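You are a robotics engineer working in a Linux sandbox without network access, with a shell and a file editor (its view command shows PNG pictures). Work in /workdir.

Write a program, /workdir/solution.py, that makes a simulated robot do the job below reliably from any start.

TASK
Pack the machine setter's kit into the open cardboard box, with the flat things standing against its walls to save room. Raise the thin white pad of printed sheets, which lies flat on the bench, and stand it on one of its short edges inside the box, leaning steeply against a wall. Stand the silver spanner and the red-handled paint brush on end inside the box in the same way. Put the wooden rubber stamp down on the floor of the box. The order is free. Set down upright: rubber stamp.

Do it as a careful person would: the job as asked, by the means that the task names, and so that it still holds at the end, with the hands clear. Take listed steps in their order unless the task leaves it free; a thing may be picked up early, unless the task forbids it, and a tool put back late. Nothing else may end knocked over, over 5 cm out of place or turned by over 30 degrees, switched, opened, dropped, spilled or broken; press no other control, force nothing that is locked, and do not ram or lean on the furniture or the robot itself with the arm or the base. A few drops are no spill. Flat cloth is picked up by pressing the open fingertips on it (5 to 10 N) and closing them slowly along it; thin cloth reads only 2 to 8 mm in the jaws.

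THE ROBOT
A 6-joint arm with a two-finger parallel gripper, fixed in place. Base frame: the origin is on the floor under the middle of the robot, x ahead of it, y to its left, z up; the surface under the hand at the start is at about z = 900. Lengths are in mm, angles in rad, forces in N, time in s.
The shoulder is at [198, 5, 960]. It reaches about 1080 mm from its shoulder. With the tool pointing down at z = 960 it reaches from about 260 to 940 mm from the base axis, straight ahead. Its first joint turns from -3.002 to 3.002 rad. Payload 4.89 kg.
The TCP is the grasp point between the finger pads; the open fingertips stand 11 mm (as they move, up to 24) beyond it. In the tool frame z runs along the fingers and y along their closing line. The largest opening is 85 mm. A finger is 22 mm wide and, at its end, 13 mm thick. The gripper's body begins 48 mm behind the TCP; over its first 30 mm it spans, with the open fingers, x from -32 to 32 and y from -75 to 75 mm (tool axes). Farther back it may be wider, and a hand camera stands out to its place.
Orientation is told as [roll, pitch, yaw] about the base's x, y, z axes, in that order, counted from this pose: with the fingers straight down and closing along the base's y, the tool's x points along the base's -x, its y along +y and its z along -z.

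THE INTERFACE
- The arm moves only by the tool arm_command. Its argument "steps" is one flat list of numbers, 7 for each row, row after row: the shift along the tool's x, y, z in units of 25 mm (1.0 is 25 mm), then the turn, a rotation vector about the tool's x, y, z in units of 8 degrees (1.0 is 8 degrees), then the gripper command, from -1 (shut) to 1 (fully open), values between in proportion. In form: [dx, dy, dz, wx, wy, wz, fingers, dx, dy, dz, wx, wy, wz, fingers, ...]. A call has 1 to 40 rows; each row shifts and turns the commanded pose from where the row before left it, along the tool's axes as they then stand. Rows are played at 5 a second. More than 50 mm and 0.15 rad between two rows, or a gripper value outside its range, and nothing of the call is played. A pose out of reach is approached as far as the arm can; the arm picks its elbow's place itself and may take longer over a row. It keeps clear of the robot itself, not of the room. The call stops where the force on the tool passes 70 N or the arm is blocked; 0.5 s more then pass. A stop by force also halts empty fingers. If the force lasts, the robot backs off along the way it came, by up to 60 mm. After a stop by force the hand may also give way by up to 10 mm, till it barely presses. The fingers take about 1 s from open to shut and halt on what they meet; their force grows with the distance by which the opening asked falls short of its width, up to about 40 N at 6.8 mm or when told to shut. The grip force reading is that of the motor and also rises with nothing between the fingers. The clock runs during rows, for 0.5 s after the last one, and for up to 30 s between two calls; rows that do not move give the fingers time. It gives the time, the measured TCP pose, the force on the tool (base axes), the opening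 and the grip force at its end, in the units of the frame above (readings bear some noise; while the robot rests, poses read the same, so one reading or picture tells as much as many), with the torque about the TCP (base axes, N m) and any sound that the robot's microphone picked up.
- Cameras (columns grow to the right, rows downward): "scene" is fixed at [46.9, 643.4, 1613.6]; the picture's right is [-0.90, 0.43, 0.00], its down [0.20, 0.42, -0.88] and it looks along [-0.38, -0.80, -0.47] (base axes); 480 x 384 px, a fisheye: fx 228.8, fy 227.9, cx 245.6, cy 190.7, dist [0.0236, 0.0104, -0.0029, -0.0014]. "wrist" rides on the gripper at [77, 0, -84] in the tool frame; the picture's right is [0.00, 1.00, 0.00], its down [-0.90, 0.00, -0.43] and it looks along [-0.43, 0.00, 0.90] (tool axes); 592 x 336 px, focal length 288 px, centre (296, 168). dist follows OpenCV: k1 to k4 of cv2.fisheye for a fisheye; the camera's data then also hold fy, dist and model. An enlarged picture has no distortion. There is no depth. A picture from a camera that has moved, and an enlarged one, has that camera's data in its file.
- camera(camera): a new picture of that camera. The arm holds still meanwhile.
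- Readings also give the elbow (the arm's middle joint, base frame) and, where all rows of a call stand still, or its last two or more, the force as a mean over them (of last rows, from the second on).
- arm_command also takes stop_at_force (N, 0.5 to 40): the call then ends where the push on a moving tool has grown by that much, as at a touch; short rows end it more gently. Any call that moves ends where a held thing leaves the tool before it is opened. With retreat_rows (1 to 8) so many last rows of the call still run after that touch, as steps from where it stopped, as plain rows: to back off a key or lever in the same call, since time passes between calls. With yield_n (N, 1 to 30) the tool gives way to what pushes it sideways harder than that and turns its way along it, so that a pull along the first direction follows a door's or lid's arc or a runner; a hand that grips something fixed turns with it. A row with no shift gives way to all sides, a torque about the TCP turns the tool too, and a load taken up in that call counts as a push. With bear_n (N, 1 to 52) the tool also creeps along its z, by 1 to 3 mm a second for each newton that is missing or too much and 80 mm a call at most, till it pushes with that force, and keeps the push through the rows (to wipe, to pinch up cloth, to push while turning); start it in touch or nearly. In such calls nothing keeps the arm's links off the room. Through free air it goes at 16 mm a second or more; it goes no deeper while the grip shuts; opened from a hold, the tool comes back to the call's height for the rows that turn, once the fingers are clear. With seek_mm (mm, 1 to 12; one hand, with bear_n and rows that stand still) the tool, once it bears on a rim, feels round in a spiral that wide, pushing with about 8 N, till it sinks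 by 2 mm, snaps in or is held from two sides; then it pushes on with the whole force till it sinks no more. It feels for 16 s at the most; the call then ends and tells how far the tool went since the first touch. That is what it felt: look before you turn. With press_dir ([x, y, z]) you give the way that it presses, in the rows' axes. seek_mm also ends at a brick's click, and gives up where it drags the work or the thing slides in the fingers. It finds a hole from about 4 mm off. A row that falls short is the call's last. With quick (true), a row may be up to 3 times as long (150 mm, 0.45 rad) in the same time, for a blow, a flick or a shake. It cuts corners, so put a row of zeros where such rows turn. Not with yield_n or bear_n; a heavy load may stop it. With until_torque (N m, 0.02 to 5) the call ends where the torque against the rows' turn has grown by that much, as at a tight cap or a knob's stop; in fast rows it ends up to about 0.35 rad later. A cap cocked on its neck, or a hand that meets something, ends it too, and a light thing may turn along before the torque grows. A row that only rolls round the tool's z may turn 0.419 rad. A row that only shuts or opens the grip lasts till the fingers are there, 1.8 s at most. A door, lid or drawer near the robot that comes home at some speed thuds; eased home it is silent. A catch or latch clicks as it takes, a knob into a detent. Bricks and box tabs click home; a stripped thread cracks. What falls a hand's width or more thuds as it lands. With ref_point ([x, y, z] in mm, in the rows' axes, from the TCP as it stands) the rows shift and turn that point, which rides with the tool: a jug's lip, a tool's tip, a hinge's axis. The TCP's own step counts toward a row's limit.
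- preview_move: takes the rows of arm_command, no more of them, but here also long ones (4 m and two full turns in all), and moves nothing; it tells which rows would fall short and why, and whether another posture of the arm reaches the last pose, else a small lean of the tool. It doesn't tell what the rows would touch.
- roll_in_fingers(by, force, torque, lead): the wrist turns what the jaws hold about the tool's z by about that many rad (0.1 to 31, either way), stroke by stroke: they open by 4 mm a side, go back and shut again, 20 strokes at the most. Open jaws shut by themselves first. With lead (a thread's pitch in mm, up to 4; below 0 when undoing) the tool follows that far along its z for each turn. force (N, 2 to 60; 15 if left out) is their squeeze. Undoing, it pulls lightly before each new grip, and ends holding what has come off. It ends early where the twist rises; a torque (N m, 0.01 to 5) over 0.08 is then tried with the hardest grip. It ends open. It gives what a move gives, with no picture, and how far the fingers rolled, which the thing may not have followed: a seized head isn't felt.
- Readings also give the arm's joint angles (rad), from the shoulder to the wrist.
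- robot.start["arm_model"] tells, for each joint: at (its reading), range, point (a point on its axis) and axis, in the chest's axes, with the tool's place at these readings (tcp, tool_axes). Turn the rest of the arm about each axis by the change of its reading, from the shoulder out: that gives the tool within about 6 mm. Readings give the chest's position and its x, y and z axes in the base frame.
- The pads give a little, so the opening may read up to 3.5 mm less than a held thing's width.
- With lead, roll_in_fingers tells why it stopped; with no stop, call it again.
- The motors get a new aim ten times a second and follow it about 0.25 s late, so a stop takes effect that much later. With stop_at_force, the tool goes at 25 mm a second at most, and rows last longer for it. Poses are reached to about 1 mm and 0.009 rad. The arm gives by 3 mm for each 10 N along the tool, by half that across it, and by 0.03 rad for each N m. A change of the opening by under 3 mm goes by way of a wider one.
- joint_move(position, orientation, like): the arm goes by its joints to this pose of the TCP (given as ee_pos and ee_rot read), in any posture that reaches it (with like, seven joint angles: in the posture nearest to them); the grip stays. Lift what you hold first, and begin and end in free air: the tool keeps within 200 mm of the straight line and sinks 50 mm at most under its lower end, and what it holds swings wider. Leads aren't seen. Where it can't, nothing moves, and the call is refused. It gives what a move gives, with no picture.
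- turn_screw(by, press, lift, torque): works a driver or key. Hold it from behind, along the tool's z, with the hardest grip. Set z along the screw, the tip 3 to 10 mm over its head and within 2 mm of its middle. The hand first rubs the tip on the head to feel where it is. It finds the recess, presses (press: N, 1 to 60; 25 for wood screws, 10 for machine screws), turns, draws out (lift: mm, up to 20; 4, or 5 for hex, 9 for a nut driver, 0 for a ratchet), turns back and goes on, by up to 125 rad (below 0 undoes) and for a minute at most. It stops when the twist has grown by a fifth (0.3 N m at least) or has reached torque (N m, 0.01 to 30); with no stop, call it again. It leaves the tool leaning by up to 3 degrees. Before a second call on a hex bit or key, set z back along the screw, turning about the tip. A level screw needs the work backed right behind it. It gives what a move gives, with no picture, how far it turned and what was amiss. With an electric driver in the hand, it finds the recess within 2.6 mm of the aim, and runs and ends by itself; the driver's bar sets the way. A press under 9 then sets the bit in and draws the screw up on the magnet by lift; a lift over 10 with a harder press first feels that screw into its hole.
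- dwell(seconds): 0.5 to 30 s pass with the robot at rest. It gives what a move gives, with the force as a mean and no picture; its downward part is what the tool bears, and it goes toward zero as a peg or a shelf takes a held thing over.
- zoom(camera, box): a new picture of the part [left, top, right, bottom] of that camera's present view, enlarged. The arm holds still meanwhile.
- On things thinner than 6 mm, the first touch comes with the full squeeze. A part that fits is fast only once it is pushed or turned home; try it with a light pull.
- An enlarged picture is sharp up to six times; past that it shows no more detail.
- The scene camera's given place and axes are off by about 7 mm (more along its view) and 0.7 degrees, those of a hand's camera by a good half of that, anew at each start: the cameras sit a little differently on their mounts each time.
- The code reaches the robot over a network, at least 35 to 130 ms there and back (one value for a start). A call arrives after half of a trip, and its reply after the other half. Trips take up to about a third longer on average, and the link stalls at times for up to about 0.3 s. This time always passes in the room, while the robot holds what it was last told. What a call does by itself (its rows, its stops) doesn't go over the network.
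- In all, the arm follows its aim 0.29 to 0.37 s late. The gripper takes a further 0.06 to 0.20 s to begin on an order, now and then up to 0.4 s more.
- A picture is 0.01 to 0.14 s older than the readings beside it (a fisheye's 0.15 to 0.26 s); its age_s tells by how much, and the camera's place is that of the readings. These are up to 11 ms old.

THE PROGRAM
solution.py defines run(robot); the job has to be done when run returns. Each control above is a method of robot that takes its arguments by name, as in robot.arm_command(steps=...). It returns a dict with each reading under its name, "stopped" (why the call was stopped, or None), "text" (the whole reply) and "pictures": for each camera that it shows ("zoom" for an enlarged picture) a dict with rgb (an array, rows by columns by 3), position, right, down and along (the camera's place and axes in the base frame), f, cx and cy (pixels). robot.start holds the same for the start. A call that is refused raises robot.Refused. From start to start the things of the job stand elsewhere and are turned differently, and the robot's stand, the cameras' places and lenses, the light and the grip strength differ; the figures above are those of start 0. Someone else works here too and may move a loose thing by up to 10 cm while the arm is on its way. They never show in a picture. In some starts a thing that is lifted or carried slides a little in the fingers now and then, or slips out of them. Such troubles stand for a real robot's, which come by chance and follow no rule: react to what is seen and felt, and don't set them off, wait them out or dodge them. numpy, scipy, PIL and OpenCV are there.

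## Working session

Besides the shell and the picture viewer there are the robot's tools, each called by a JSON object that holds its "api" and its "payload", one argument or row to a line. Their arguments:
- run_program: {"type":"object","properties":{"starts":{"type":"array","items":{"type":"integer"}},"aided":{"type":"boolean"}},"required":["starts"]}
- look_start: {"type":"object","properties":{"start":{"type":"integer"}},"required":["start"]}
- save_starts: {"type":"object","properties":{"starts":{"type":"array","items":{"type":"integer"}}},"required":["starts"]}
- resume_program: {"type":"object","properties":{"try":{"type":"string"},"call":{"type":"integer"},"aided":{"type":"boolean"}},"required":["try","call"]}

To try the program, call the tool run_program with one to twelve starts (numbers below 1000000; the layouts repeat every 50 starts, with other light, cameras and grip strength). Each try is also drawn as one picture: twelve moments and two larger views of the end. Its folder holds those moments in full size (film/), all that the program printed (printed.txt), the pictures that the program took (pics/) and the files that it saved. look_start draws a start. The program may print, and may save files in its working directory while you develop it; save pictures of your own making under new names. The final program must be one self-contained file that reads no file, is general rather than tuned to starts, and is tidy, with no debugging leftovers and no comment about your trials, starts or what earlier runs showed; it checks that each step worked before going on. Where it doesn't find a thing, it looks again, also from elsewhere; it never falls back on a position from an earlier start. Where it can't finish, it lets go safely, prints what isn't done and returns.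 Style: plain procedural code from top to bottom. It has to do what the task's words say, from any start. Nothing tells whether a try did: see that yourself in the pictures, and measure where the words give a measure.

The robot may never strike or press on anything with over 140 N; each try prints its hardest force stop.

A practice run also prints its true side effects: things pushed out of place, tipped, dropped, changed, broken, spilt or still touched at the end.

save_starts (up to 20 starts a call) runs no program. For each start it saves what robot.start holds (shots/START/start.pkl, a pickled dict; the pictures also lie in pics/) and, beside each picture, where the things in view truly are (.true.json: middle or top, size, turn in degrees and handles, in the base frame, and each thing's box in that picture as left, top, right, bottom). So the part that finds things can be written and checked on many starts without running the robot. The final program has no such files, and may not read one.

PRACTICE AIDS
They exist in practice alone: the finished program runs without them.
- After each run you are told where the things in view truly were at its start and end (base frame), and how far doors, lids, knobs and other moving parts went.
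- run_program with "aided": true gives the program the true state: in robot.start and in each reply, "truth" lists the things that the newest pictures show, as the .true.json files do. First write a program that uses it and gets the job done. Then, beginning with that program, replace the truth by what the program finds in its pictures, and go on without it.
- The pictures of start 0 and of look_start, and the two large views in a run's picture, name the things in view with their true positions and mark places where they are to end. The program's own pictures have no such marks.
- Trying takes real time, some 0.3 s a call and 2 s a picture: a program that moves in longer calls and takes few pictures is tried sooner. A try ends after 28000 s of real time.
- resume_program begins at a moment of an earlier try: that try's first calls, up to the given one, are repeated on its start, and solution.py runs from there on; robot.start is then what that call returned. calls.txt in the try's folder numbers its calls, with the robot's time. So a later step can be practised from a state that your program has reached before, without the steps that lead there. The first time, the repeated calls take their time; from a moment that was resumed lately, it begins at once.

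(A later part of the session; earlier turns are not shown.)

```bash
cd /workdir/src; cat a_head.py b_pics.py c_find.py
```

```text
"""Pack the machine setter's kit into the open cardboard box.

The hand camera surveys the bench, calibrates itself and maps what stands about. The stamp is set on
the floor of the box. Spanner and brush are gripped at a slant, turned on end and leant on a wall.
The pad is too wide for the jaws, so it is slid over the bench's edge, pinched there and leant too.

Lengths are in mm and angles in rad. A pose is a 4 x 4 matrix in the base frame. A thing's frame has
its origin in its middle and x along its length; z points up while it rests as it does on the bench.
"""
from itertools import combinations, islice, product
from types import SimpleNamespace

import cv2
import numpy as np
from scipy import ndimage
from scipy.optimize import least_squares, minimize
from scipy.spatial import cKDTree
from scipy.spatial.transform import Rotation

EX, EY, EZ = np.eye(3)
DEG = np.pi / 180

# The robot.
TOOL_DOWN = np.diag([-1.0, 1.0, -1.0])
ARM_BASE = np.array([60.0, 0.0, 960.0])
UPPER_ARM, FOREARM, SIDE_STEP, WRIST_LINK, HAND_LENGTH = 425.0, 392.0, 134.0, 100.0, 242.0
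JOINT_LOW = np.array([-2.6, -0.6, 0.3, -1.05, 0.35, -3.02])
JOINT_HIGH = np.array([2.6, 1.85, 2.76, 4.65, 2.79, 3.02])
CAMERA_MOUNT = np.array([[0, -0.9027, -0.4303, 77], [1, 0, 0, 0], [0, -0.4303, 0.9027, -85], [0, 0, 0, 1]])
MAST_HEAD = np.array([-63.0, -198.0, 1530.0])
SHUT, OPEN = 0.0, 85.0

# The bench, the box and the kit.
BENCH_Z, FLOOR_Z, RIM_Z = 900.0, 906.0, 1100.0
BOX_HALF = np.array([130.5, 100.5])
RIM_HALF = BOX_HALF + 7
BOX_SKIRT = 28.0
BACK_DEPTH = 440.0
SIZE = {"stamp": (62, 32, 78), "spanner": (174, 30, 9), "brush": (220, 51, 17), "pad": (148, 105, 6)}
KNOB_Z, KNOB_RADIUS = 22.0, 16.0

# How things are held: the end that will stand on the floor, the place of the grip, and a cost.
HOLDS = {"spanner": ((1, -48, 0), (-1, 30, 10)), "brush": ((1, -72, 0), (-1, 35, 10))}
SLANT = {"spanner": 47, "brush": 42}
BALANCE = {"spanner": (0, -25, 25), "brush": (28, -38, -70)}
ORDER = ("stamp", "brush", "pad", "spanner")
MOST_MOVES = 24
HOVER = 70.0
LEAN, STEEP = 14 * DEG, 66 * DEG
PRESS_GAP, PINCH_GAP, PINCH = 72.0, 44.0, 28 * DEG
PAD_GAP, PAD_FOOT, PAD_TILT = 15.0, 46.0, 15 * DEG

# Pictures are laid out on a plane in cells of this size, and each cell is rated for these traits.
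CELL = 1.5
TRAITS = ("seen", "red", "warm", "dark", "vivid", "spine", "ink", "shade", "busy")

FACE_Z = {"spanner": 4, "brush": 13, "pad": 6}
SURE = {"box": 0.4, "stamp": 0.66, "spanner": 0.56, "brush": 0.55, "pad": 0.55, "held": 0.3, "packed": 0.3,
        "rim": 0.25}
SURE_IN_BOX = {"stamp": 0.42, "spanner": 0.36, "brush": 0.36, "pad": 0.45}

job = SimpleNamespace()


class Setback(Exception):
    """A step did not work; the thing in hand has to be looked for and tackled afresh."""


class Slip(Setback):
    """The fingers have lost what they held."""


# ---------------------------------------------------------------- geometry

def unit(v):
    return v / np.linalg.norm(v, axis=-1, keepdims=True)


def heading(angle):
    return np.array([np.cos(angle), np.sin(angle), 0.0])


def wrap(angle):
    return (angle + np.pi) % (2 * np.pi) - np.pi


def turn(axis, angle):
    """Rotation matrices about a unit axis, for one angle or many."""
    k = np.cross(np.eye(3), axis)
    angle = np.asarray(angle, float)[..., None, None]
    return np.eye(3) + np.sin(angle) * k + (1 - np.cos(angle)) * (k @ k)


def pose(place, axes=np.eye(3)):
    place = np.asarray(place, float)
    T = np.zeros(np.broadcast_shapes(place.shape[:-1], axes.shape[:-2]) + (4, 4))
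    T[..., :3, :3], T[..., :3, 3], T[..., 3, 3] = axes, place, 1
    return T


def flat_pose(x, y, z, yaw):
    return pose([x, y, z], turn(EZ, yaw))


def yaw_of(T):
    return np.arctan2(T[1, 0], T[0, 0])


def shifted(T, by):
    return pose(by) @ T


def placed(T, points):
    """Points given in the frame T, told in the base frame."""
    return np.asarray(points, float) @ np.swapaxes(T[..., :3, :3], -1, -2) + T[..., None, :3, 3]


def within(T, points):
    """Points given in the base frame, told in the frame T."""
    return (np.asarray(points, float) - T[:3, 3]) @ T[:3, :3]


def tool_axes(z, y):
    z = unit(z)
    y = unit(y - z * (y @ z))
    return np.column_stack([np.cross(y, z), y, z])


def tool_at(point, local, axes):
    """The pose with these axes that puts its point `local` on `point`."""
    return pose(point - axes @ np.asarray(local, float), axes)


def line(stations, step=15.0, swing=0.08):
    """Poses along straight legs through the stations, the first one included."""
    poses = [stations[0][None]]
    for a, b in zip(stations, stations[1:]):
        shift = b[:3, 3] - a[:3, 3]
        spin = Rotation.from_matrix(a[:3, :3].T @ b[:3, :3]).as_rotvec()
        count = int(max(np.linalg.norm(shift) / step, np.linalg.norm(spin) / swing)) + 1
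        t = np.linspace(0, 1, count + 1)[1:, None]
        poses.append(pose(a[:3, 3] + t * shift, a[:3, :3] @ Rotation.from_rotvec(t * spin).as_matrix()))
    return np.concatenate(poses)


# ---------------------------------------------------------------- the arm and its room

def arm_frames(Q):
    """For rows of joint angles: the tool's poses, and the arm's corner points from shoulder to wrist."""
    base = turn(EZ, Q[:, 0])
    upper = base @ turn(EY, Q[:, 1])
    fore = base @ turn(EY, Q[:, 1] + Q[:, 2])
    wrist = base @ turn(EY, Q[:, 1] + Q[:, 2] - Q[:, 3])
    side = base[..., 1]
    shoulder = ARM_BASE + SIDE_STEP * side
    elbow = ARM_BASE + UPPER_ARM * upper[..., 2]
    cuff = elbow + FOREARM * fore[..., 2]
    centre = cuff + SIDE_STEP * side + WRIST_LINK * wrist[..., 0]
    axes = wrist @ turn(EX, np.pi / 2 - Q[:, 4]) @ TOOL_DOWN @ turn(EZ, Q[:, 5])
    corners = [shoulder, elbow + SIDE_STEP * side, elbow, cuff, cuff + SIDE_STEP * side, centre]
    return pose(centre + HAND_LENGTH * axes[..., 2], axes), np.stack(corners, 1)


def joints_for(poses):
    """Joint angles for rows of tool poses, elbow up; None if one of them is out of reach."""
    centre = poses[:, :3, 3] - HAND_LENGTH * poses[:, :3, 2] - ARM_BASE
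    radius = np.hypot(centre[:, 0], centre[:, 1])
    if radius.min() < SIDE_STEP + 90:
        return None
    q1 = np.arctan2(centre[:, 1], centre[:, 0]) - np.arcsin(SIDE_STEP / radius)
    axes = turn(EZ, -q1) @ poses[:, :3, :3]
    q5 = np.arccos(np.clip(axes[:, 1, 2], -1, 1))
    pitch = np.arctan2(-axes[:, 0, 2], -axes[:, 2, 2])
    out = np.sqrt(radius ** 2 - SIDE_STEP ** 2) - WRIST_LINK * np.cos(pitch)
    up = centre[:, 2] + WRIST_LINK * np.sin(pitch)
    bend = (out ** 2 + up ** 2 - UPPER_ARM ** 2 - FOREARM ** 2) / (2 * UPPER_ARM * FOREARM)
    if np.abs(bend).max() > 1:
        return None
    q3 = np.arccos(bend)
    q2 = np.arctan2(out, up) - np.arctan2(FOREARM * np.sin(q3), UPPER_ARM + FOREARM * bend)
    roll = TOOL_DOWN @ turn(EX, q5 - np.pi / 2) @ turn(EY, -pitch) @ axes
    q6 = np.unwrap(np.arctan2(roll[:, 1, 0], roll[:, 0, 0]))
    Q = np.column_stack([q1, q2, q3, q2 + q3 - pitch, q5, q6])
    return Q if np.all((Q > JOINT_LOW) & (Q < JOINT_HIGH)) else None


def tip_z(gap):
    """How far the fingertips stand beyond the TCP at this opening."""
    return np.sqrt(57.5 ** 2 - (gap / 2 - 5.5) ** 2) - 33.3


def finger_balls(gap):
    return np.array([(x, side * (gap / 2 + 6.5), tip_z(gap) - back, 7)
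                     for x, side, back in product((-4.5, 4.5), (-1, 1), (7, 19, 32))])


def hand_balls(gap):
    """Balls (x, y, z, radius) in the tool frame that fill the hand behind its fingers."""
    balls = [(0, 0, -110, 42), (0, 0, -140, 42), (0, 0, -180, 44), (0, 0, -220, 48), (0, 0, -255, 50),
             (82, 0, -97, 22), (55, 0, -115, 12)]
    for side in (-1, 1):
        balls += [(0, side * 63, z, 13) for z in (-44, -58, -72, -86)]
        balls += [(0, side * (gap / 2 + 20), tip_z(gap) - 50, 12), (0, side * 20, -80, 32),
                  (0, side * (gap / 2 + 5), tip_z(gap) - 54, 19)]
    return np.array(balls, float)


def half_width(name, x):
    """Half the width of a flat thing at x along its length."""
    if name == "pad":
        return SIZE["pad"][1] / 2 + 0 * x
    if name == "spanner":
        return np.interp(x, [-87, -84, -80, -76.5, -72, -66, 40, 59, 65, 73, 80, 87],
                         [0, 7, 10, 10.5, 9.5, 6.3, 6.3, 8, 12.5, 14.5, 13, 7])
    return np.interp(x, [-110, -105, -96, -82, -62, -38, -27, -8, 14, 52, 110],
                     [0, 8, 12.5, 14.8, 12.8, 9.5, 11, 19, 24.5, 24.5, 25.5])


def thing_balls(name):
    """Balls (x, y, z, radius) in a thing's own frame that fill it."""
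    length, _, height = SIZE[name]
    if name == "stamp":
        base = [(x, y, -29, 10) for x in (-22, -7, 7, 22) for y in (-6.5, 6.5)]
        return np.array(base + [(0, 0, -8, 10), (0, 0, 6, 11), (0, 0, KNOB_Z, KNOB_RADIUS)], float)
    radius = height / 2
    balls = []
    for x in np.linspace(radius - length / 2, length / 2 - radius, 13):
        half = max(half_width(name, x) - radius, 0)
        balls += [(x, y, 0, radius) for y in np.linspace(-half, half, int(half / 8) + 2)]
    return np.array(balls)


def moved_balls(T, balls):
    return np.column_stack([placed(T, balls[:, :3]), balls[:, 3]])


def outside(*overshoots):
    """Signed distance from a block, given how far a point lies beyond each of its faces."""
    overshoots = np.array(np.broadcast_arrays(*overshoots))
    return np.linalg.norm(np.maximum(overshoots, 0), axis=0) + np.minimum(overshoots.max(0), 0)


def from_bench(points):
    """Distance from the bench and from the handles on its front."""
    depth, z = within(job.bench, points)[..., 0], points[..., 2]
    return np.minimum(outside(-depth, z - BENCH_Z), outside(-depth - 30, z - BENCH_Z + 45))


def from_mast(points):
    """Distance from the mast behind the arm and from the housing on top of it."""
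    offset = points - MAST_HEAD
    return np.minimum(np.linalg.norm(offset[..., :2], axis=-1) - 20, np.linalg.norm(offset, axis=-1) - 118)


def from_box(points):
    """Distance from the box's walls with their turned-down flaps."""
    beyond = np.abs(within(job.box, points)[..., :2]) - BOX_HALF
    skirt = np.interp(points[..., 2:], [RIM_Z - 100, RIM_Z], [BOX_SKIRT, 8])
    return outside(-np.max(beyond, -1), outside(*np.moveaxis(beyond - skirt, -1, 0)), points[..., 2] - RIM_Z)


def from_others(points, but):
    """Distance from the mapped clutter, the unmapped back of the bench and the kit but one thing."""
    depth, along = np.moveaxis(within(job.bench, points)[..., :2], -1, 0)
    distance = BACK_DEPTH - depth
    for name, T in job.things.items():
        there = within(job.bench, T[:3, 3])
        nook = np.minimum(there[0] + 130 - depth, 220 - np.abs(along - there[1]))
        distance = np.maximum(distance, np.minimum(nook, 1250 - points[..., 2]))
    distance = np.minimum(distance, job.clutter.query(points, distance_upper_bound=110)[0])
    for name, T in job.things.items():
        if name != but:
            balls = moved_balls(T, thing_balls(name))
            gaps, nearest = cKDTree(balls[:, :3]).query(points)
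            distance = np.minimum(distance, gaps - balls[nearest, 3])
    return distance


def link_balls(corners):
    """The middles and radii of balls that fill the arm's links, for rows of its corner points."""
    shoulder, outer, elbow, cuff, wrist, centre = np.moveaxis(corners, 1, 0)
    side = (outer - elbow) / SIDE_STEP
    ridge = 35 * side + 33 * np.cross(side, unit(outer - shoulder))
    links = [(shoulder, outer, 10, 54, 54), (outer, elbow, 4, 60, 60), (elbow, cuff, 10, 58, 48), (cuff, wrist, 4, 61, 44),
             (wrist + 0.24 * (wrist - centre), centre, 4, 46, 45), (shoulder + ridge, outer + ridge, 14, 30, 30)]
    return (np.concatenate([np.linspace(a, b, count, axis=1) for a, b, count, *_ in links], 1),
            np.concatenate([np.linspace(first, last, count) for *_, count, first, last in links]))


def room_at(Q, gap, name=None, grip=None, touching=False):
    """Least free space about the arm for each row of joint angles.

    name is the thing being worked on and grip its pose in the tool, if it moves with the hand.
    With touching, the fingers and that thing are meant to come close to the bench and the box.
    """
    poses, corners = arm_frames(Q)
    links, link_radii = link_balls(corners)
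    tips = finger_balls(gap)
    if grip is not None:
        tips = np.vstack([tips, moved_balls(grip, thing_balls(name))])
    balls = np.vstack([tips, hand_balls(gap)])
    points = np.concatenate([placed(poses, balls[:, :3]), links], 1)
    fixed = np.minimum(from_bench(points), from_box(points))
    if touching:
        fixed[:, :len(tips)] = np.inf
    room = np.min([fixed, from_mast(points), from_others(points, name)], 0) - np.concatenate([balls[:, 3], link_radii])
    front = np.nonzero(balls[:, 2] > -150)[0]
    from_links = np.linalg.norm(points[:, front, None] - links[:, None, :24], axis=-1).min(-1)
    return np.minimum(room.min(1), (from_links - balls[front, 3] - 55).min(1))


def room_along(stations, gap, name=None, grip=None, touching=False):
    """Least free space on straight legs through the stations; minus infinity if out of reach."""
    Q = joints_for(line(stations))
    return -np.inf if Q is None else room_at(Q, gap, name, grip, touching).min()


def best_plan(plans, least=3.0, enough=22.0):
    """Of (cost, legs, plan) the plan with the best balance of cost and room, or None.

    legs holds the arguments of room_along for each stretch that has to be free.
    """
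    best, best_worth = None, -np.inf
    for cost, legs, plan in sorted(plans, key=lambda entry: entry[0]):
        if enough - cost <= best_worth:
            break
        room = enough
        for leg in legs:
            room = min(room, room_along(*leg))
            if room < least or room - cost <= best_worth:
                break
        else:
            best, best_worth = plan, room - cost
    return best


# ---------------------------------------------------------------- moving

def note(reply):
    axes = Rotation.from_euler("xyz", reply["ee_rot"]).as_matrix() @ TOOL_DOWN
    job.tool = pose(reply["ee_pos"], axes)
    job.joints = np.delete(np.array(reply["joint angles"], float), 2)
    job.width = reply["grip_width"]
    job.reply = reply


def play(poses, gaps=None, **options):
    """Send one row for each pose; returns why the arm stopped early, or None."""
    gaps = [job.gap] * len(poses) if gaps is None else gaps
    for first in range(0, len(poses), 40):
        steps = []
        for T, job.gap in zip(poses[first:first + 40], gaps[first:first + 40]):
            change = np.linalg.inv(job.aim) @ T
            spin = Rotation.from_matrix(change[:3, :3]).as_rotvec()
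            steps += [*(change[:3, 3] / 25), *(spin / (8 * DEG)), np.clip(2 * job.gap / OPEN - 1, -1, 1)]
            job.aim = T
        reply = job.robot.arm_command(steps=[float(value) for value in steps], **options)
        note(reply)
        stopped = reply["stopped"] or ("out of reach" if "out of reach" in reply["text"] else None)
< truncated lines 360-695 >
...   tints = colours - colours.mean(1, keepdims=True)
    pale = (np.abs(tints).max(1) < 0.12) & (colours.min(1) > np.log(140)) & (colours.max(1) < np.log(255))
    job.cast = np.median(tints[pale], 0).astype(np.float32)


def surface_points(views, masks, heights):
    """Points on the edges of what the views show, by sweeping a level plane through these heights."""
    details = []
    for view, mask in zip(views, masks):
        grey = log_colour(view).mean(2)
        detail = blur(grey, 0.9) - blur(grey, 2.5)
        details.append(detail / np.sqrt(cv2.blur(detail ** 2, (7, 7)) + 1e-5) * mask)
    clouds = []
    for view, detail in zip(views, details):
        others = np.argsort([np.linalg.norm(other.pose[:3, 3] - view.pose[:3, 3]) for other in views])[1:5]
        v, u = np.nonzero(detail ** 2 > 0.7)
        v, u = v[(u + v) % 2 == 0], u[(u + v) % 2 == 0]
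        scores = np.zeros((len(heights), len(others), len(u)), np.float32)
        for (k, z), (n, other) in product(enumerate(heights), enumerate(others)):
            warp = plane_map(views[other], pose(z * EZ)) @ np.linalg.inv(plane_map(view, pose(z * EZ)))
            seen = cv2.warpPerspective(details[other], warp, detail.shape[::-1], flags=cv2.WARP_INVERSE_MAP | 1)
            unlike = cv2.subtract(seen, detail)
            scores[k, n] = 1 - cv2.blur(cv2.multiply(unlike, unlike), (7, 7))[v, u]
        scores = np.sort(scores, 1)[:, -2:].mean(1)
        level, best = scores.argmax(0), scores.max(0)
        rival = np.where(np.abs(np.arange(len(heights))[:, None] - level) > 2, scores, -1).max(0)
        sure = (best > 0.62) & (best - rival > 0.2) & (level > 0)
        clouds.append(at_height(view, np.column_stack([u, v])[sure], heights[level[sure]]))
    points = np.vstack(clouds)
    votes = sum((cKDTree(cloud).query(points, distance_upper_bound=7)[0] < 7).astype(int) for cloud in clouds)
    return points[votes >= 2]


def survey_views(shift=0.0):
    """Pictures from a zigzag above the bench, from its left end to its right."""
    views = []
    for count, along in enumerate(np.arange(680, -640, -90) + shift):
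        spot = placed(job.bench, [[240 if count % 2 else 130, along, 0]])[0] - ARM_BASE
        spot *= min(1, (790 if count % 2 else 700) / np.hypot(*spot[:2]))
        views.append(sweep_to(spot + ARM_BASE, (4 if count % 2 else -7) * DEG))
    return [view for view in views if view]


# ---------------------------------------------------------------- finding things

def ramp(value, low, high):
    return np.clip((value - low) / (high - low), 0, 1)


def warmth(colour):
    """How much each pixel has the hue of wood or cardboard."""
    red, green, blue = np.moveaxis(colour, -1, 0)
    return ramp(red - blue, 0.17, 0.31) * ramp(red - blue, 0.85, 0.72) * ramp(red - green, 0.48, 0.38)


def traits_of(colour, level):
    """Maps of the TRAITS, and two of edge direction, for a picture laid out in cells."""
    red, green, blue = np.moveaxis(colour, -1, 0)
    grey = colour.mean(2)
    dx, dy = (cv2.Sobel(grey, cv2.CV_32F, *order, scale=1 / 8) for order in ((1, 0), (0, 1)))
    power = blur(dx * dx + dy * dy, 1.0)
    tint = blur(blue - (red + green) / 2, 0.8)
    return np.array([
        np.ones_like(grey),
        ramp(red - green, 0.45, 0.75),
        warmth(colour),
        ramp(level - grey, 0.7, 1.1),
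        ramp(np.abs(red - blue), 0.25, 0.45),
        ramp(cv2.morphologyEx(tint, cv2.MORPH_TOPHAT, np.ones((9, 9))), 0.03, 0.2),
        ramp(blur(cv2.morphologyEx(grey, cv2.MORPH_BLACKHAT, np.ones((7, 7))), 1.5), 0.015, 0.08),
        ramp(cv2.morphologyEx(blur(grey, 1.0), cv2.MORPH_BLACKHAT, np.ones((21, 21))), 0.05, 0.5),
        power / (power + 0.025 ** 2),
        blur(dx * dx - dy * dy, 1.0) / (power + 0.025 ** 2),
        blur(2 * dx * dy, 1.0) / (power + 0.025 ** 2)])


def trait_maps(views, plane, half, masks):
    """The traits on a patch of a plane, blended over the views; the last 12 are edges by direction."""
    x, y = np.meshgrid(*(np.arange(-reach, reach + CELL, CELL, np.float32) for reach in half))
    points = placed(plane, np.dstack([x, y, 0 * x]))
    sums = np.zeros((len(TRAITS) + 2,) + x.shape, np.float32)
    for view, mask in zip(views, masks):
        spots = pixels(view, points).astype(np.float32)
        seen = cv2.erode(sample(mask, spots), np.ones((5, 5))) > 0
        if seen.any():
            rows, columns = np.nonzero(seen)
            part = np.s_[max(rows.min() - 8, 0):rows.max() + 8, max(columns.min() - 8, 0):columns.max() + 8]
            far = np.linalg.norm(points[part] - view.pose[:3, 3], axis=-1)
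            colour = blur(log_colour(view), max(0.5, 0.4 * CELL * view.lens[0, 0] / far[seen[part]].min()))
            laid_out = cv2.remap(colour, spots[part], None, cv2.INTER_LINEAR, borderMode=cv2.BORDER_REPLICATE)
            traits = traits_of(laid_out, np.percentile(colour[view.free > 0].mean(1), 80))
            sums[:, part[0], part[1]] += traits * (seen[part] * (1000 / far) ** 4).astype(np.float32)
    maps = sums / np.maximum(sums[0], 1e-6)
    edges = [maps[-2] * np.cos(angle) + maps[-1] * np.sin(angle) for angle in np.arange(12) * np.pi / 6]
    return np.concatenate([maps[:-2], edges]).astype(np.float32)


def outline(name, grown=0.0, count=48):
    """Points (x, y, direction of the normal) round a thing as seen from above."""
    if name in ("spanner", "brush"):
        x = np.linspace(-0.5, 0.5, 60) * SIZE[name][0]
        side = np.column_stack([x, half_width(name, x)])
        corners = np.vstack([side * [1, -1], side[::-1]])
    else:
        half = RIM_HALF if name == "box" else np.array(SIZE[name][:2]) / 2
        corners = np.array([(-1, -1), (1, -1), (1, 1), (-1, 1)]) * half
    corners = np.vstack([corners, corners[0]])
    legs = np.diff(corners, axis=0)
    way = np.concatenate([[0], np.cumsum(np.linalg.norm(legs, axis=1))])
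    stops = (np.arange(count) + 0.5) * way[-1] / count
    leg = unit(legs[np.searchsorted(way, stops) - 1])
    normal = np.column_stack([leg[:, 1], -leg[:, 0]])
    points = np.column_stack([np.interp(stops, way, values) for values in corners.T]) + grown * normal
    return np.column_stack([points, np.arctan2(normal[:, 1], normal[:, 0])])


def probe_rows(cues):
    """One row for each spot of each cue (trait, weight, spots, ...); the spots share their cue's weight."""
    return np.array([(*spot, (*TRAITS, "edge").index(trait), weight / len(spots), *more)
                     for trait, weight, spots, *more in cues for spot in spots])


def looks_of(name):
    """What a thing looks like from above: rows of x, y, direction, trait and weight."""
    def patch(xs, ys):
        return block(xs, ys, [0])

    rim = outline(name.split()[0])
    if name == "pad back":
        card = patch(range(-60, 61, 20), range(-40, 41, 20))
        cues = [("edge", 0.55, rim), ("warm", 0.35, card), ("warm", -0.5, outline("pad", 7)), ("busy", -0.6, card)]
    elif name == "box":
        cues = [("warm", 0.7, outline(name, -3)), ("warm", -0.7, outline(name, 3)), ("warm", 0.3, outline(name, -15)),
                ("warm", -0.3, outline(name, 15))]
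    elif name == "spanner":
        body = patch(range(-60, 61, 10), [0])
        ends = patch([-106, -99, 101, 108], [-5, 0, 5])
        cues = [("edge", 0.5, rim), ("shade", 0.2, body), ("shade", 0.2, patch([-78, -75], [-1.5, 1.5])),
                ("busy", 0.1, patch([64, 72, 80], [-11, 11])), ("busy", -0.5, outline(name, 13)), ("shade", -0.4, ends),
                ("vivid", -0.5, body), ("dark", -0.2, body)]
    elif name == "brush":
        cues = [("edge", 0.3, rim), ("red", 0.4, outline(name, -6)[rim[:, 0] < 9]), ("red", -0.3, outline(name, 6)),
                ("dark", 0.3, patch([59, 82, 104], [-19, 0, 19])), ("dark", -0.3, outline(name, 6)),
                ("red", -0.1, patch([21, 46], [-15, 0, 15])), ("dark", -0.1, patch([21, 46], [-15, 0, 15]))]
    else:
        text = np.vstack([patch([-58, -46, 14, 26], range(-40, 21, 12)), patch(range(-60, 61, 12), [36])])
        blank = np.vstack([patch([-12, -2, 62], range(-40, 21, 12)), patch([48], [-40, -28, 8, 20])])
        cues = [("edge", 0.45, rim), ("spine", 0.2, patch(range(-66, 67, 12), [51])), ("ink", 0.35, text),
                ("ink", -0.35, blank), ("vivid", -0.5, text), ("dark", -0.5, text)]
    return probe_rows(cues)


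def probes_at(looks, yaw):
    """Cell offsets and map numbers of a thing's probes when it is turned by yaw."""
    direction = np.round((looks[:, 2] + yaw) * 12 / np.pi) % 12
    layers = looks[:, 3] + np.where(looks[:, 3] == len(TRAITS), direction, 0)
    return looks[:, :2] @ turn(EZ, yaw)[:2, :2].T / CELL, layers.astype(int)


def match(looks, views, masks, plane, half, bonus=0.0):
    """The best (likeness, pose) of a thing that has these looks in the plane, its middle within `half` of the origin.

    A pose close to the plane's own frame is preferred by the bonus.
    """
    border = int(np.linalg.norm(looks[:, :2], axis=1).max() / (2 * CELL)) + 2
    half = (np.ceil(np.array(half) / (2 * CELL)) + border) * 2 * CELL
    maps = trait_maps(views, plane, half, masks)
    coarse = np.array([cv2.pyrDown(layer) for layer in maps])
    height, width = np.array(coarse.shape[1:]) - 2 * border
    best, best_yaw = np.full((height, width), -1, np.float32), np.zeros((height, width))
    for yaw in np.arange(0, 360, 4) * DEG:
        offsets, layers = probes_at(looks, yaw)
        score = np.zeros_like(best)
        for (u, v), layer, weight in zip(np.round(offsets / 2).astype(int) + border, layers, looks[:, 4]):
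            cv2.scaleAdd(coarse[layer, v:v + height, u:u + width], weight, score, score)
        best_yaw[score > best] = yaw
        best = np.maximum(best, score)
    seeds = [np.zeros(3)]
    for _ in range(3):
        v, u = np.unravel_index(best.argmax(), best.shape)
        seeds += [np.array([*((np.array([u, v]) + border) * 2 * CELL - half), 60 * (best_yaw[v, u] - flip)])
                  for flip in (0, np.pi)]
        cv2.circle(best, (int(u), int(v)), 8, -1, -1)

    def probe(x, layers):
        spots = probes_at(looks, x[2] / 60)[0] + (x[:2] + half) / CELL
        return ndimage.map_coordinates(maps, [layers, spots[:, 1], spots[:, 0]], order=1)

    found = []
    for seed in seeds:
        layers = probes_at(looks, seed[2] / 60)[1]
        fit = climb(lambda x: probe(x, layers) @ looks[:, 4], seed, 2.0)
        likeness = probe(fit, layers) @ looks[:, 4] / max(probe(fit, 0 * layers) @ np.maximum(looks[:, 4], 0), 0.6)
        close = np.hypot(*fit[:2]) < 12 and abs(wrap(fit[2] / 60)) < 0.15
        found.append((likeness + bonus * close, likeness, plane @ flat_pose(*fit[:2], 0, fit[2] / 60)))
    return max(found, key=lambda entry: entry[0])[1:]


def climb(worth, start, step):
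    """The nearest summit of a function."""
    simplex = start + np.vstack([0 * start, step * np.eye(len(start))])
    options = dict(initial_simplex=simplex, xatol=0.05, fatol=1e-4)
    return minimize(lambda x: -worth(x), start, method="Nelder-Mead", options=options).x


STAMP_RESTS = [pose(39 * EZ), pose(16.5 * EZ, turn(EX, 89 * DEG)), pose(22 * EZ, turn(EY, 108 * DEG))]


def stamp_shape(view, T):
    """Mask of the pixels that the stamp would fill."""
    ring = np.array([heading(angle) for angle in np.arange(8) * np.pi / 4])
    knob = [ring * KNOB_RADIUS * np.cos(lift) + (KNOB_Z + KNOB_RADIUS * np.sin(lift)) * EZ
            for lift in np.array([-0.6, 0, 0.6, 1.2])]
    shape = np.zeros(view.free.shape, np.uint8)
    for part in (block((-31, 31), (-16, 16), (-36, -17)), np.vstack([7 * ring - 17 * EZ, 10 * ring + 10 * EZ]), np.vstack(knob)):
        blot(shape, view, placed(T, part), 1)
    return shape


def stamp_likeness(cuts, T):
    """How much more wood the views show within the stamp's outline than just round it."""
    sums = np.zeros(4)
    for cut in cuts:
        shape = stamp_shape(cut, T)
        ring = cv2.dilate(shape, np.ones((7, 7))) - shape
        sums += [np.vdot(area, values) for area in (shape, ring) for values in (cut.wood, cut.free)]
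    return sums[0] / max(sums[1], 350 * len(cuts)) - sums[2] / max(sums[3], 1)


def cut_out(view, wood, mask, point):
    """The surroundings of a point in a view, at a fixed scale."""
    scale = np.linalg.norm(point - view.pose[:3, 3]) / view.lens[0, 0] / CELL
    warp = np.diag([scale, scale, 1])
    warp[:2, 2] = 55 - scale * pixels(view, point)
    wood, free = (cv2.warpAffine(np.float32(image), warp[:2], (110, 110)) for image in (wood * mask, mask))
    return SimpleNamespace(pose=view.pose, lens=warp @ view.lens, wood=wood, free=free)


def match_stamp(views, masks, allowed):
    """The likeliest (likeness, pose) of the stamp on the bench, at a place that is allowed."""
    woods = [warmth(blur(log_colour(view), 0.7)) for view in views]
    seeds = []
    for view, mask, wood in zip(views, masks, woods):
        blobs = cv2.morphologyEx(np.uint8(wood > 0.5) * mask, cv2.MORPH_OPEN, np.ones((3, 3)))
        _, _, stats, middles = cv2.connectedComponentsWithStats(blobs)
        for area, point in zip(stats[1:, 4], at_height(view, middles[1:], BENCH_Z + 30)):
            area *= (within(view.pose, point)[2] / view.lens[0, 0]) ** 2
            if 900 < area < 7000 and allowed(point) and all(np.linalg.norm(point - seed) > 15 for seed in seeds):
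                seeds.append(point)
    found = [(0.0, None)]
    for seed in seeds:
        order = np.argsort([np.linalg.norm(view.pose[:3, 3] - seed) for view in views])
        cuts = [cut_out(views[k], woods[k], masks[k], seed) for k in order]
        cuts = [cut for cut in cuts if cut.free[40:70, 40:70].mean() > 0.4][:4]
        trials = [(stamp_likeness(cuts, flat_pose(*seed[:2], BENCH_Z, yaw) @ rest), yaw, rest)
                  for rest in STAMP_RESTS for yaw in np.arange(12) * np.pi / 6]
        for likeness, yaw, rest in sorted(trials, key=lambda trial: -trial[0])[:4]:
            if likeness > 0.25:
                def stand(x):
                    return flat_pose(x[0], x[1], BENCH_Z, x[2] / 25) @ rest
                T = stand(climb(lambda x: stamp_likeness(cuts, stand(x)), np.array([*seed[:2], 25 * yaw]), 5.0))
                found.append((stamp_likeness(cuts, T), T))
    return max(found, key=lambda entry: entry[0])


def beside_box(view):
    """Mask of the pixels that neither the hand nor the box hides."""
    across = np.linspace(-1, 1, 9)
    walls = block(*np.outer(RIM_HALF + 3, across), np.linspace(0, RIM_Z - BENCH_Z, 6))
    flaps = block(*np.outer(BOX_HALF + BOX_SKIRT, across), [95])
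    mask = view.free.copy()
    blot(mask, view, placed(job.box, np.vstack([walls, flaps])), 0)
    return mask


def beside_held(view):
    """Mask of the pixels that neither the hand nor what it holds hides."""
    mask = view.free.copy()
    if job.held:
        corners = block(*np.outer(np.array(SIZE[job.held]) / 2 + 6, (-1, 1)))
        blot(mask, view, placed(view.tool @ job.grip, corners), 0)
    return mask
```

```bash
cd /workdir/src; cat d_1know.py; cat x_dev.py
```

```text
# ---------------------------------------------------------------- keeping track of the bench

def on_bench(points, margin=0.0):
    depth, along = np.moveaxis(within(job.bench, points)[..., :2], -1, 0)
    return (depth > margin) & (along > job.bench_ends[0] + margin) & (along < job.bench_ends[1] - margin)


def map_clutter():
    """Keep of the surveyed points those that belong to neither the box nor the kit, as columns on the bench."""
    keep = from_box(job.points) > 6
    for name, T in job.things.items():
        balls = moved_balls(T, thing_balls(name))
        gaps, nearest = cKDTree(balls[:, :2]).query(job.points[:, :2])
        keep &= gaps - balls[nearest, 3] > 11
    job.points = job.points[keep]
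    cells = np.unique(np.round(job.points / [4, 4, 8]), axis=0) * [4, 4, 8]
    columns = np.vstack([cells - drop * EZ for drop in range(0, 190, 8)])
    job.clutter = cKDTree(np.unique(columns[columns[:, 2] > BENCH_Z], axis=0))


def match_on_bench(name, views, middle, half, bonus=0.0):
    """The likeliest (likeness, pose) of a thing of the kit on the bench within `half` of the frame `middle`."""
    masks = [beside_box(view) for view in views]
    if name == "stamp":
        def allowed(point):
            return on_bench(point, -10) and np.all(np.abs(within(middle, point)[:2]) < np.add(half, 20))
        return match_stamp(views, masks, allowed)
    plane = flat_pose(*middle[:2, 3], BENCH_Z + FACE_Z[name], yaw_of(middle))
    faces = ("pad", "pad back") if name == "pad" else (name,)
    likeness, T = max((match(looks_of(face), views, masks, plane, half, bonus) for face in faces), key=lambda entry: entry[0])
    T[2, 3] = BENCH_Z + SIZE[name][2] / 2
    closer = spanner_both_ways(views[0], T) if name == "spanner" and len(views) == 1 and likeness > 0.3 else []
    return max(closer, key=lambda entry: entry[0], default=(likeness, T))


def spot(name, views, middle, half, bonus=0.0, doubt=1.0):
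    """The pose of a thing on the bench, or None; with doubt under 1 a poorer likeness will do."""
    likeness, T = match_on_bench(name, views, middle, half, bonus)
    log("spot", name, likeness, T)
    return T if likeness > SURE[name] * doubt else None


def spot_in_box(name, views, doubt=1.0):
    """The pose of a thing in the box, or None."""
    rests = [rest[:3, :3] for rest in STAMP_RESTS] if name == "stamp" else [np.eye(3)]
    likeness, T = max((match_in_box(name, views, rest) for rest in rests), key=lambda entry: entry[0])
    log("deep", name, likeness, T, *views)
    return T if likeness > SURE_IN_BOX[name] * (1.0 if stands_well(name, T) else doubt) else None


def spot_box(views, middle, half):
    """The pose of the box, from its rim, within `half` of the frame `middle`; or None."""
    plane = flat_pose(*middle[:2, 3], RIM_Z, yaw_of(middle))
    likeness, T = match(looks_of("box"), views, [beside_held(view) for view in views], plane, half)
    log("spot", "box", likeness, T)
    if likeness < SURE["box"]:
        return None
    return flat_pose(*T[:2, 3], BENCH_Z, yaw_of(middle) + wrap(2 * (yaw_of(T) - yaw_of(middle))) / 2)


def whole_bench():
    return job.bench @ pose([260, job.bench_ends.mean(), 0]), (260, np.ptp(job.bench_ends) / 2)


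def survey():
    """Find the bench, the box, the kit and the clutter."""
    job.gap = SHUT
    for azimuth in (0, 0.5, -0.5):
        views = [sweep_to(620 * heading(azimuth), -6 * DEG)]
        if views[0] is not None and find_bench(views):
            break
    else:
        raise Setback("the bench was not found")
    job.box = None
    for shift in (0, 45):
        views += survey_views(shift)
        calibrate(views)
        balance_white(views)
        for view in views:
            view.free = hand_free(view, SHUT)
        find_bench(views)
        job.box = spot_box(views, *whole_bench())
        if job.box is not None:
            break
    else:
        raise Setback("the box was not found")
    for name in SIZE:
        T = spot(name, views, *whole_bench())
        if T is not None:
            job.things[name] = T
    points = surface_points(views, [beside_box(view) for view in views], np.arange(BENCH_Z - 16, BENCH_Z + 180, 8))
    points = points[(points[:, 2] > BENCH_Z + 10) & on_bench(points, -12)]
    job.points = points[cKDTree(points).query(points, 14)[0][:, -1] < 9]
    map_clutter()


def look_at(target, height, square=None, aside=np.zeros(3)):
    """A picture of a point from about so high above it, if possible with the picture's top along `square`."""
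    inward = unit((ARM_BASE - target) * [1, 1, 0])
    plans = []
    for lower, nearer, top in product((0, 40, 80), (0, 35, 100, 200, 300), np.arange(12) * np.pi / 6):
        top = top + (0 if square is None else square)
        goal = camera_pose(target + aside + (height - lower) * EZ + nearer * inward, target, heading(top), 9 * DEG)
        Q = joints_for(goal[None])
        if Q is not None:
            askew = 0 if square is None else abs(np.sin(top - square))
            cost = lower / 10 + nearer / 8 + 7 * askew + 1.5 * np.linalg.norm(Q[0] - job.joints)
            plans.append((cost, [([goal], job.width, job.held, job.grip if job.held else None)], goal))
    goal = best_plan(plans, 15, 30)
    if goal is None:
        raise Setback("there is no place to look from")
    travel(goal)
    return snap()


def apart(a, b):
    """How far two poses differ, with a turn counted at 100 mm from its axis."""
    return np.linalg.norm(a[:3, 3] - b[:3, 3]) + 100 * Rotation.from_matrix(a[:3, :3].T @ b[:3, :3]).magnitude()


def find_box():
    """Look down into the box and bring its pose, and that of what is in it, up to date."""
    for height in (330, 330, 380, 380):
        view = look_at(job.box[:3, 3] + (RIM_Z - BENCH_Z) * EZ, height, yaw_of(job.box) + np.pi / 2)
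        box = spot_box([view], job.box, (150, 150))
        if box is not None:
            change, moved = box @ np.linalg.inv(job.box), apart(box, job.box)
            job.things.update({name: change @ T for name, T in job.things.items() if in_box(T)})
            job.box = box
            if moved < 25:
                return view
    raise Setback("the box was not found again")


def box_views():
    """Pictures of the inside of the box from over its four sides."""
    return [look_at(job.box[:3, 3] + 60 * EZ, 380, yaw_of(job.box) + np.pi / 2, job.box[:3, :3] @ [x, y, 0])
            for x, y in ((85, 0), (0, 65), (-85, 0), (0, -65))]


def stands_well(name, T):
    return in_box(T) and (T[2, 2] > 0.98 if name == "stamp" else abs(T[2, 0]) > np.sin(STEEP))


def record(name, T):
    """Note where a thing was seen, and whether it counts as packed there."""
    job.things[name] = T
    job.lost.discard(name)
    job.packed.discard(name)
    if stands_well(name, T):
        job.packed.add(name)


def check_box():
    """Make sure that what has been packed still stands as it should; what has fallen shows well on the floor."""
    job.gap = OPEN
    view, views = find_box(), None
    for name in [name for name in ORDER if name in job.packed]:
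        likeness, T = seen_in_box(name, view)
        log("inbox", name, likeness, T)
        if likeness < SURE["packed"]:
            views = views or box_views()
            T = spot_in_box(name, views)
        if T is not None:
            record(name, T)


def look_round(name, place):
    """The pose of a thing on the bench round a place, or None; the camera keeps to the side away from the box."""
    aside = unit((place[:3, 3] - job.box[:3, 3]) * [1, 1, 0]) * job.dice.uniform(0, 90) * in_box(place, 150)
    return spot(name, [look_at(place[:3, 3], 420, aside=aside)], place, (220, 220))


def sightings(name):
    """Poses of a thing, or None, from one place to look after the other."""
    last, views = job.things.get(name), None
    if last is not None and not in_box(last):
        yield look_round(name, flat_pose(*last[:3, 3], yaw_of(last)))
    if last is not None and in_box(last, 200):
        check_box()
        views = box_views()
        yield spot_in_box(name, views, 0.85 if in_box(last) else 1.0)
    look_at(placed(job.bench, [[150, 500, 0]])[0], 520)
    likeliest = spot(name, survey_views(job.dice.uniform(-45, 45)), *whole_bench(), doubt=0.5)
    if likeliest is not None:
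        yield look_round(name, flat_pose(*likeliest[:3, 3], yaw_of(likeliest)))
    if last is not None:
        yield spot_in_box(name, views or box_views(), 0.8)


def search(name):
    """Look for a thing round its last place, in the box and all over the bench."""
    new = name not in job.things
    job.lost.add(name)
    T = next((T for T in sightings(name) if T is not None), None)
    if T is None:
        raise Setback(f"the {name} was not found")
    record(name, T)
    if new:
        map_clutter()


def still_there(name, last):
    """Whether a thing is about at its last pose; if it looks the same both ways round, it is taken the old way."""
    T = job.things[name]
    if name in ("pad", "stamp") and T[:3, 0] @ last[:3, 0] < 0 and T[2, 2] > 0.9:
        T = job.things[name] = T @ pose([0, 0, 0], turn(EZ, np.pi))
    return np.linalg.norm(T[:3, 3] - last[:3, 3]) < 12 and T[:3, 0] @ last[:3, 0] > (0.9 if name == "stamp" else 0.99)


def look_again(name):
    """Look at a thing from here, and from better places if it is not as expected; tells whether it is."""
    last = job.things[name]
    T = None if in_box(last) else spot(name, [snap()], last, (60, 60), 0.08)
    if T is not None:
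        job.things[name] = T
    if T is None or not still_there(name, last):
        search(name)
    return still_there(name, last)


# ---- development wrapper
import pickle, time, traceback
NAMES={"pad of moulding recipe sheets":"pad","open cardboard box":"box","carton":"floor","spanner":"spanner","paint brush":"brush","rubber stamp":"stamp"}
DEV=SimpleNamespace(views=[],truth={},lines=[],others={},n=0,t0=0,ev=[],rest={})
def tp(t): return np.array(t.get('centre',t.get('top')),float)
def take_truth(truth,where):
    tr={}
    for t in truth or []:
        k=NAMES.get(t['name'])
        if k:
            old=DEV.truth.get(k); DEV.truth[k]=t; tr[k]=t
            if old is not None and k!=job.held and k!='floor' and np.linalg.norm(tp(t)-tp(old))>2.5: log('MOVED',k,tp(old),old.get('yaw'),'->',tp(t),t.get('yaw'),'tilt',t.get('tilt'),where)
        else:
            L=DEV.others.setdefault(t['name'],[]); p=tp(t) if ('centre' in t or 'top' in t) else None
            if p is not None and all(np.linalg.norm(p-q)>4 for q in L):
                if job.reply['t']>60 and L: log('OTHER',t['name'],p,'tilt',t.get('tilt'),'nearest',min(np.linalg.norm(p-q) for q in L),where)
                L.append(p)
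    return tr
def snap():
    r=job.robot.camera(camera="wrist"); v=view_of(r["pictures"]["wrist"]); v.truth=r.get('truth'); v.width=job.width
    v.n=len(DEV.views); DEV.views.append(v); v.held=job.held; v.grip=getattr(job,'grip',None); v.box=getattr(job,'box',None); v.things=dict(job.things); v.packed=list(job.packed)
    v.tr=take_truth(v.truth,f'pic{v.n}')
    return v
def fmt(a):
    if isinstance(a,SimpleNamespace):
        s=f'pic{a.n}'
        t=a.tr.get(a.held)
        if t:
            T=a.tool@a.grip; tl=np.degrees(np.arccos(T[2,2]))
            s+=f" inhand {within(a.tool,tp(t)).round(1)} model {a.grip[:3,3].round(1)} tilt {t.get('tilt')} model {tl:.0f}"
        return s
    if isinstance(a,np.ndarray): return str(a.round(1)) if a.shape!=(4,4) else f'[{a[0,3]:.1f} {a[1,3]:.1f} {a[2,3]:.1f} y{np.degrees(yaw_of(a)):.1f}]'
    if isinstance(a,(float,np.floating)): return f'{a:.2f}'
    return str(a)
def log(*a):
    s=' '.join(fmt(x) for x in a)
    if a[0] in('spot','inbox','deep') and a[3] is not None:
        t=DEV.truth.get('floor' if a[1]=='box' else a[1]); m=180 if a[1] in('box','stamp') else 360
        if t: s+=f" err {within(flat_pose(*tp(t),t['yaw']*DEG),a[3][:3,3])[:2].round(1)} {(np.degrees(yaw_of(a[3]))-t['yaw']+m/2)%m-m/2:.1f} tilt {t.get('tilt')}"
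        if t and a[0]!='spot': s+=f" my {np.degrees(np.arccos(a[3][2,2])):.0f} dz {a[3][2,3]-tp(t)[2]:.0f}"
        s+=f' pic{len(DEV.views)-1}'
    if a[0]=='held': DEV.t0=job.reply['t']
    if a[0] in('move','over','setback'): s+=f' call{DEV.n}'; pickle.dump(state(),open(f'state{DEV.n}.pkl','wb'))
    DEV.lines.append(f"{job.reply['t']:6.1f} {s}")
class Spy:
    def __init__(s,r): s.r=r; s.start=r.start; s.Refused=r.Refused
    def __getattr__(s,k):
        def f(**kw):
            DEV.n+=1; r=getattr(s.r,k)(**kw)
            if k=='arm_command':
                st=r.get('stopped'); snd=[v for kk,v in r.items() if 'sound' in kk and v]
                if 'out of reach' in r['text']: st=r['text'][:200]
                if (st and not('stop_at_force' in kw and 'as was asked' in st)) or snd:
                    DEV.lines.append(f"{r['t']:6.1f} call{DEV.n} STOP {str(st)[:110]} {snd} rows {len(kw['steps'])//7} p {r['ee_pos']} w {r['grip_width']} held {job.held} since {r['t']-DEV.t0:.1f}")
                t=[t for t in r.get('truth') or [] if job.held and NAMES.get(t['name'])==job.held]
                if t:
                    p=within(pose(r['ee_pos'],Rotation.from_euler("xyz",r["ee_rot"]).as_matrix()@TOOL_DOWN),tp(t[0]))
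                    old=DEV.rest.get(DEV.t0,job.grip[:3,3] if 0 else p); DEV.rest[DEV.t0]=p
                    if np.linalg.norm(p-old)>2.5: DEV.lines.append(f"{r['t']:6.1f} call{DEV.n} SLIP {job.held} {old.round(1)} -> {p.round(1)} w {r['grip_width']} tilt {t[0]['tilt']} since {r['t']-DEV.t0:.1f} z {r['ee_pos'][2]}")
            return r
        return f
def state(): return {k:v for k,v in job.__dict__.items() if k not in('robot','reply','dbg')}
def packed_view(v):
    d=dict(v.__dict__); d['rgb']=cv2.imencode('.jpg',v.rgb,[cv2.IMWRITE_JPEG_QUALITY,97,cv2.IMWRITE_JPEG_SAMPLING_FACTOR,cv2.IMWRITE_JPEG_SAMPLING_FACTOR_444])[1]; d['free']=cv2.imencode('.png',v.free)[1]
    return SimpleNamespace(**d)
_run=run
def run(robot):
    t0=time.process_time(); robot=Spy(robot)
    try: _run(robot)
    except Exception: log('CRASH',traceback.format_exc())
    log('cpu',time.process_time()-t0)
    end={k:(t.get('tilt'),t.get('foot_top_z')) for k,t in DEV.truth.items() if k in SIZE}
    log('TRUE',end)
    open('log.txt','w').write('\n'.join(DEV.lines)+'\n')
    pickle.dump(dict(views=[packed_view(v) for v in DEV.views],job=state()),open('dump.pkl','wb'))
    for l in DEV.lines:
        if 'CRASH' in l or 'setback' in l: print(l[-200:])
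    print(len(job.packed),'packed')
```

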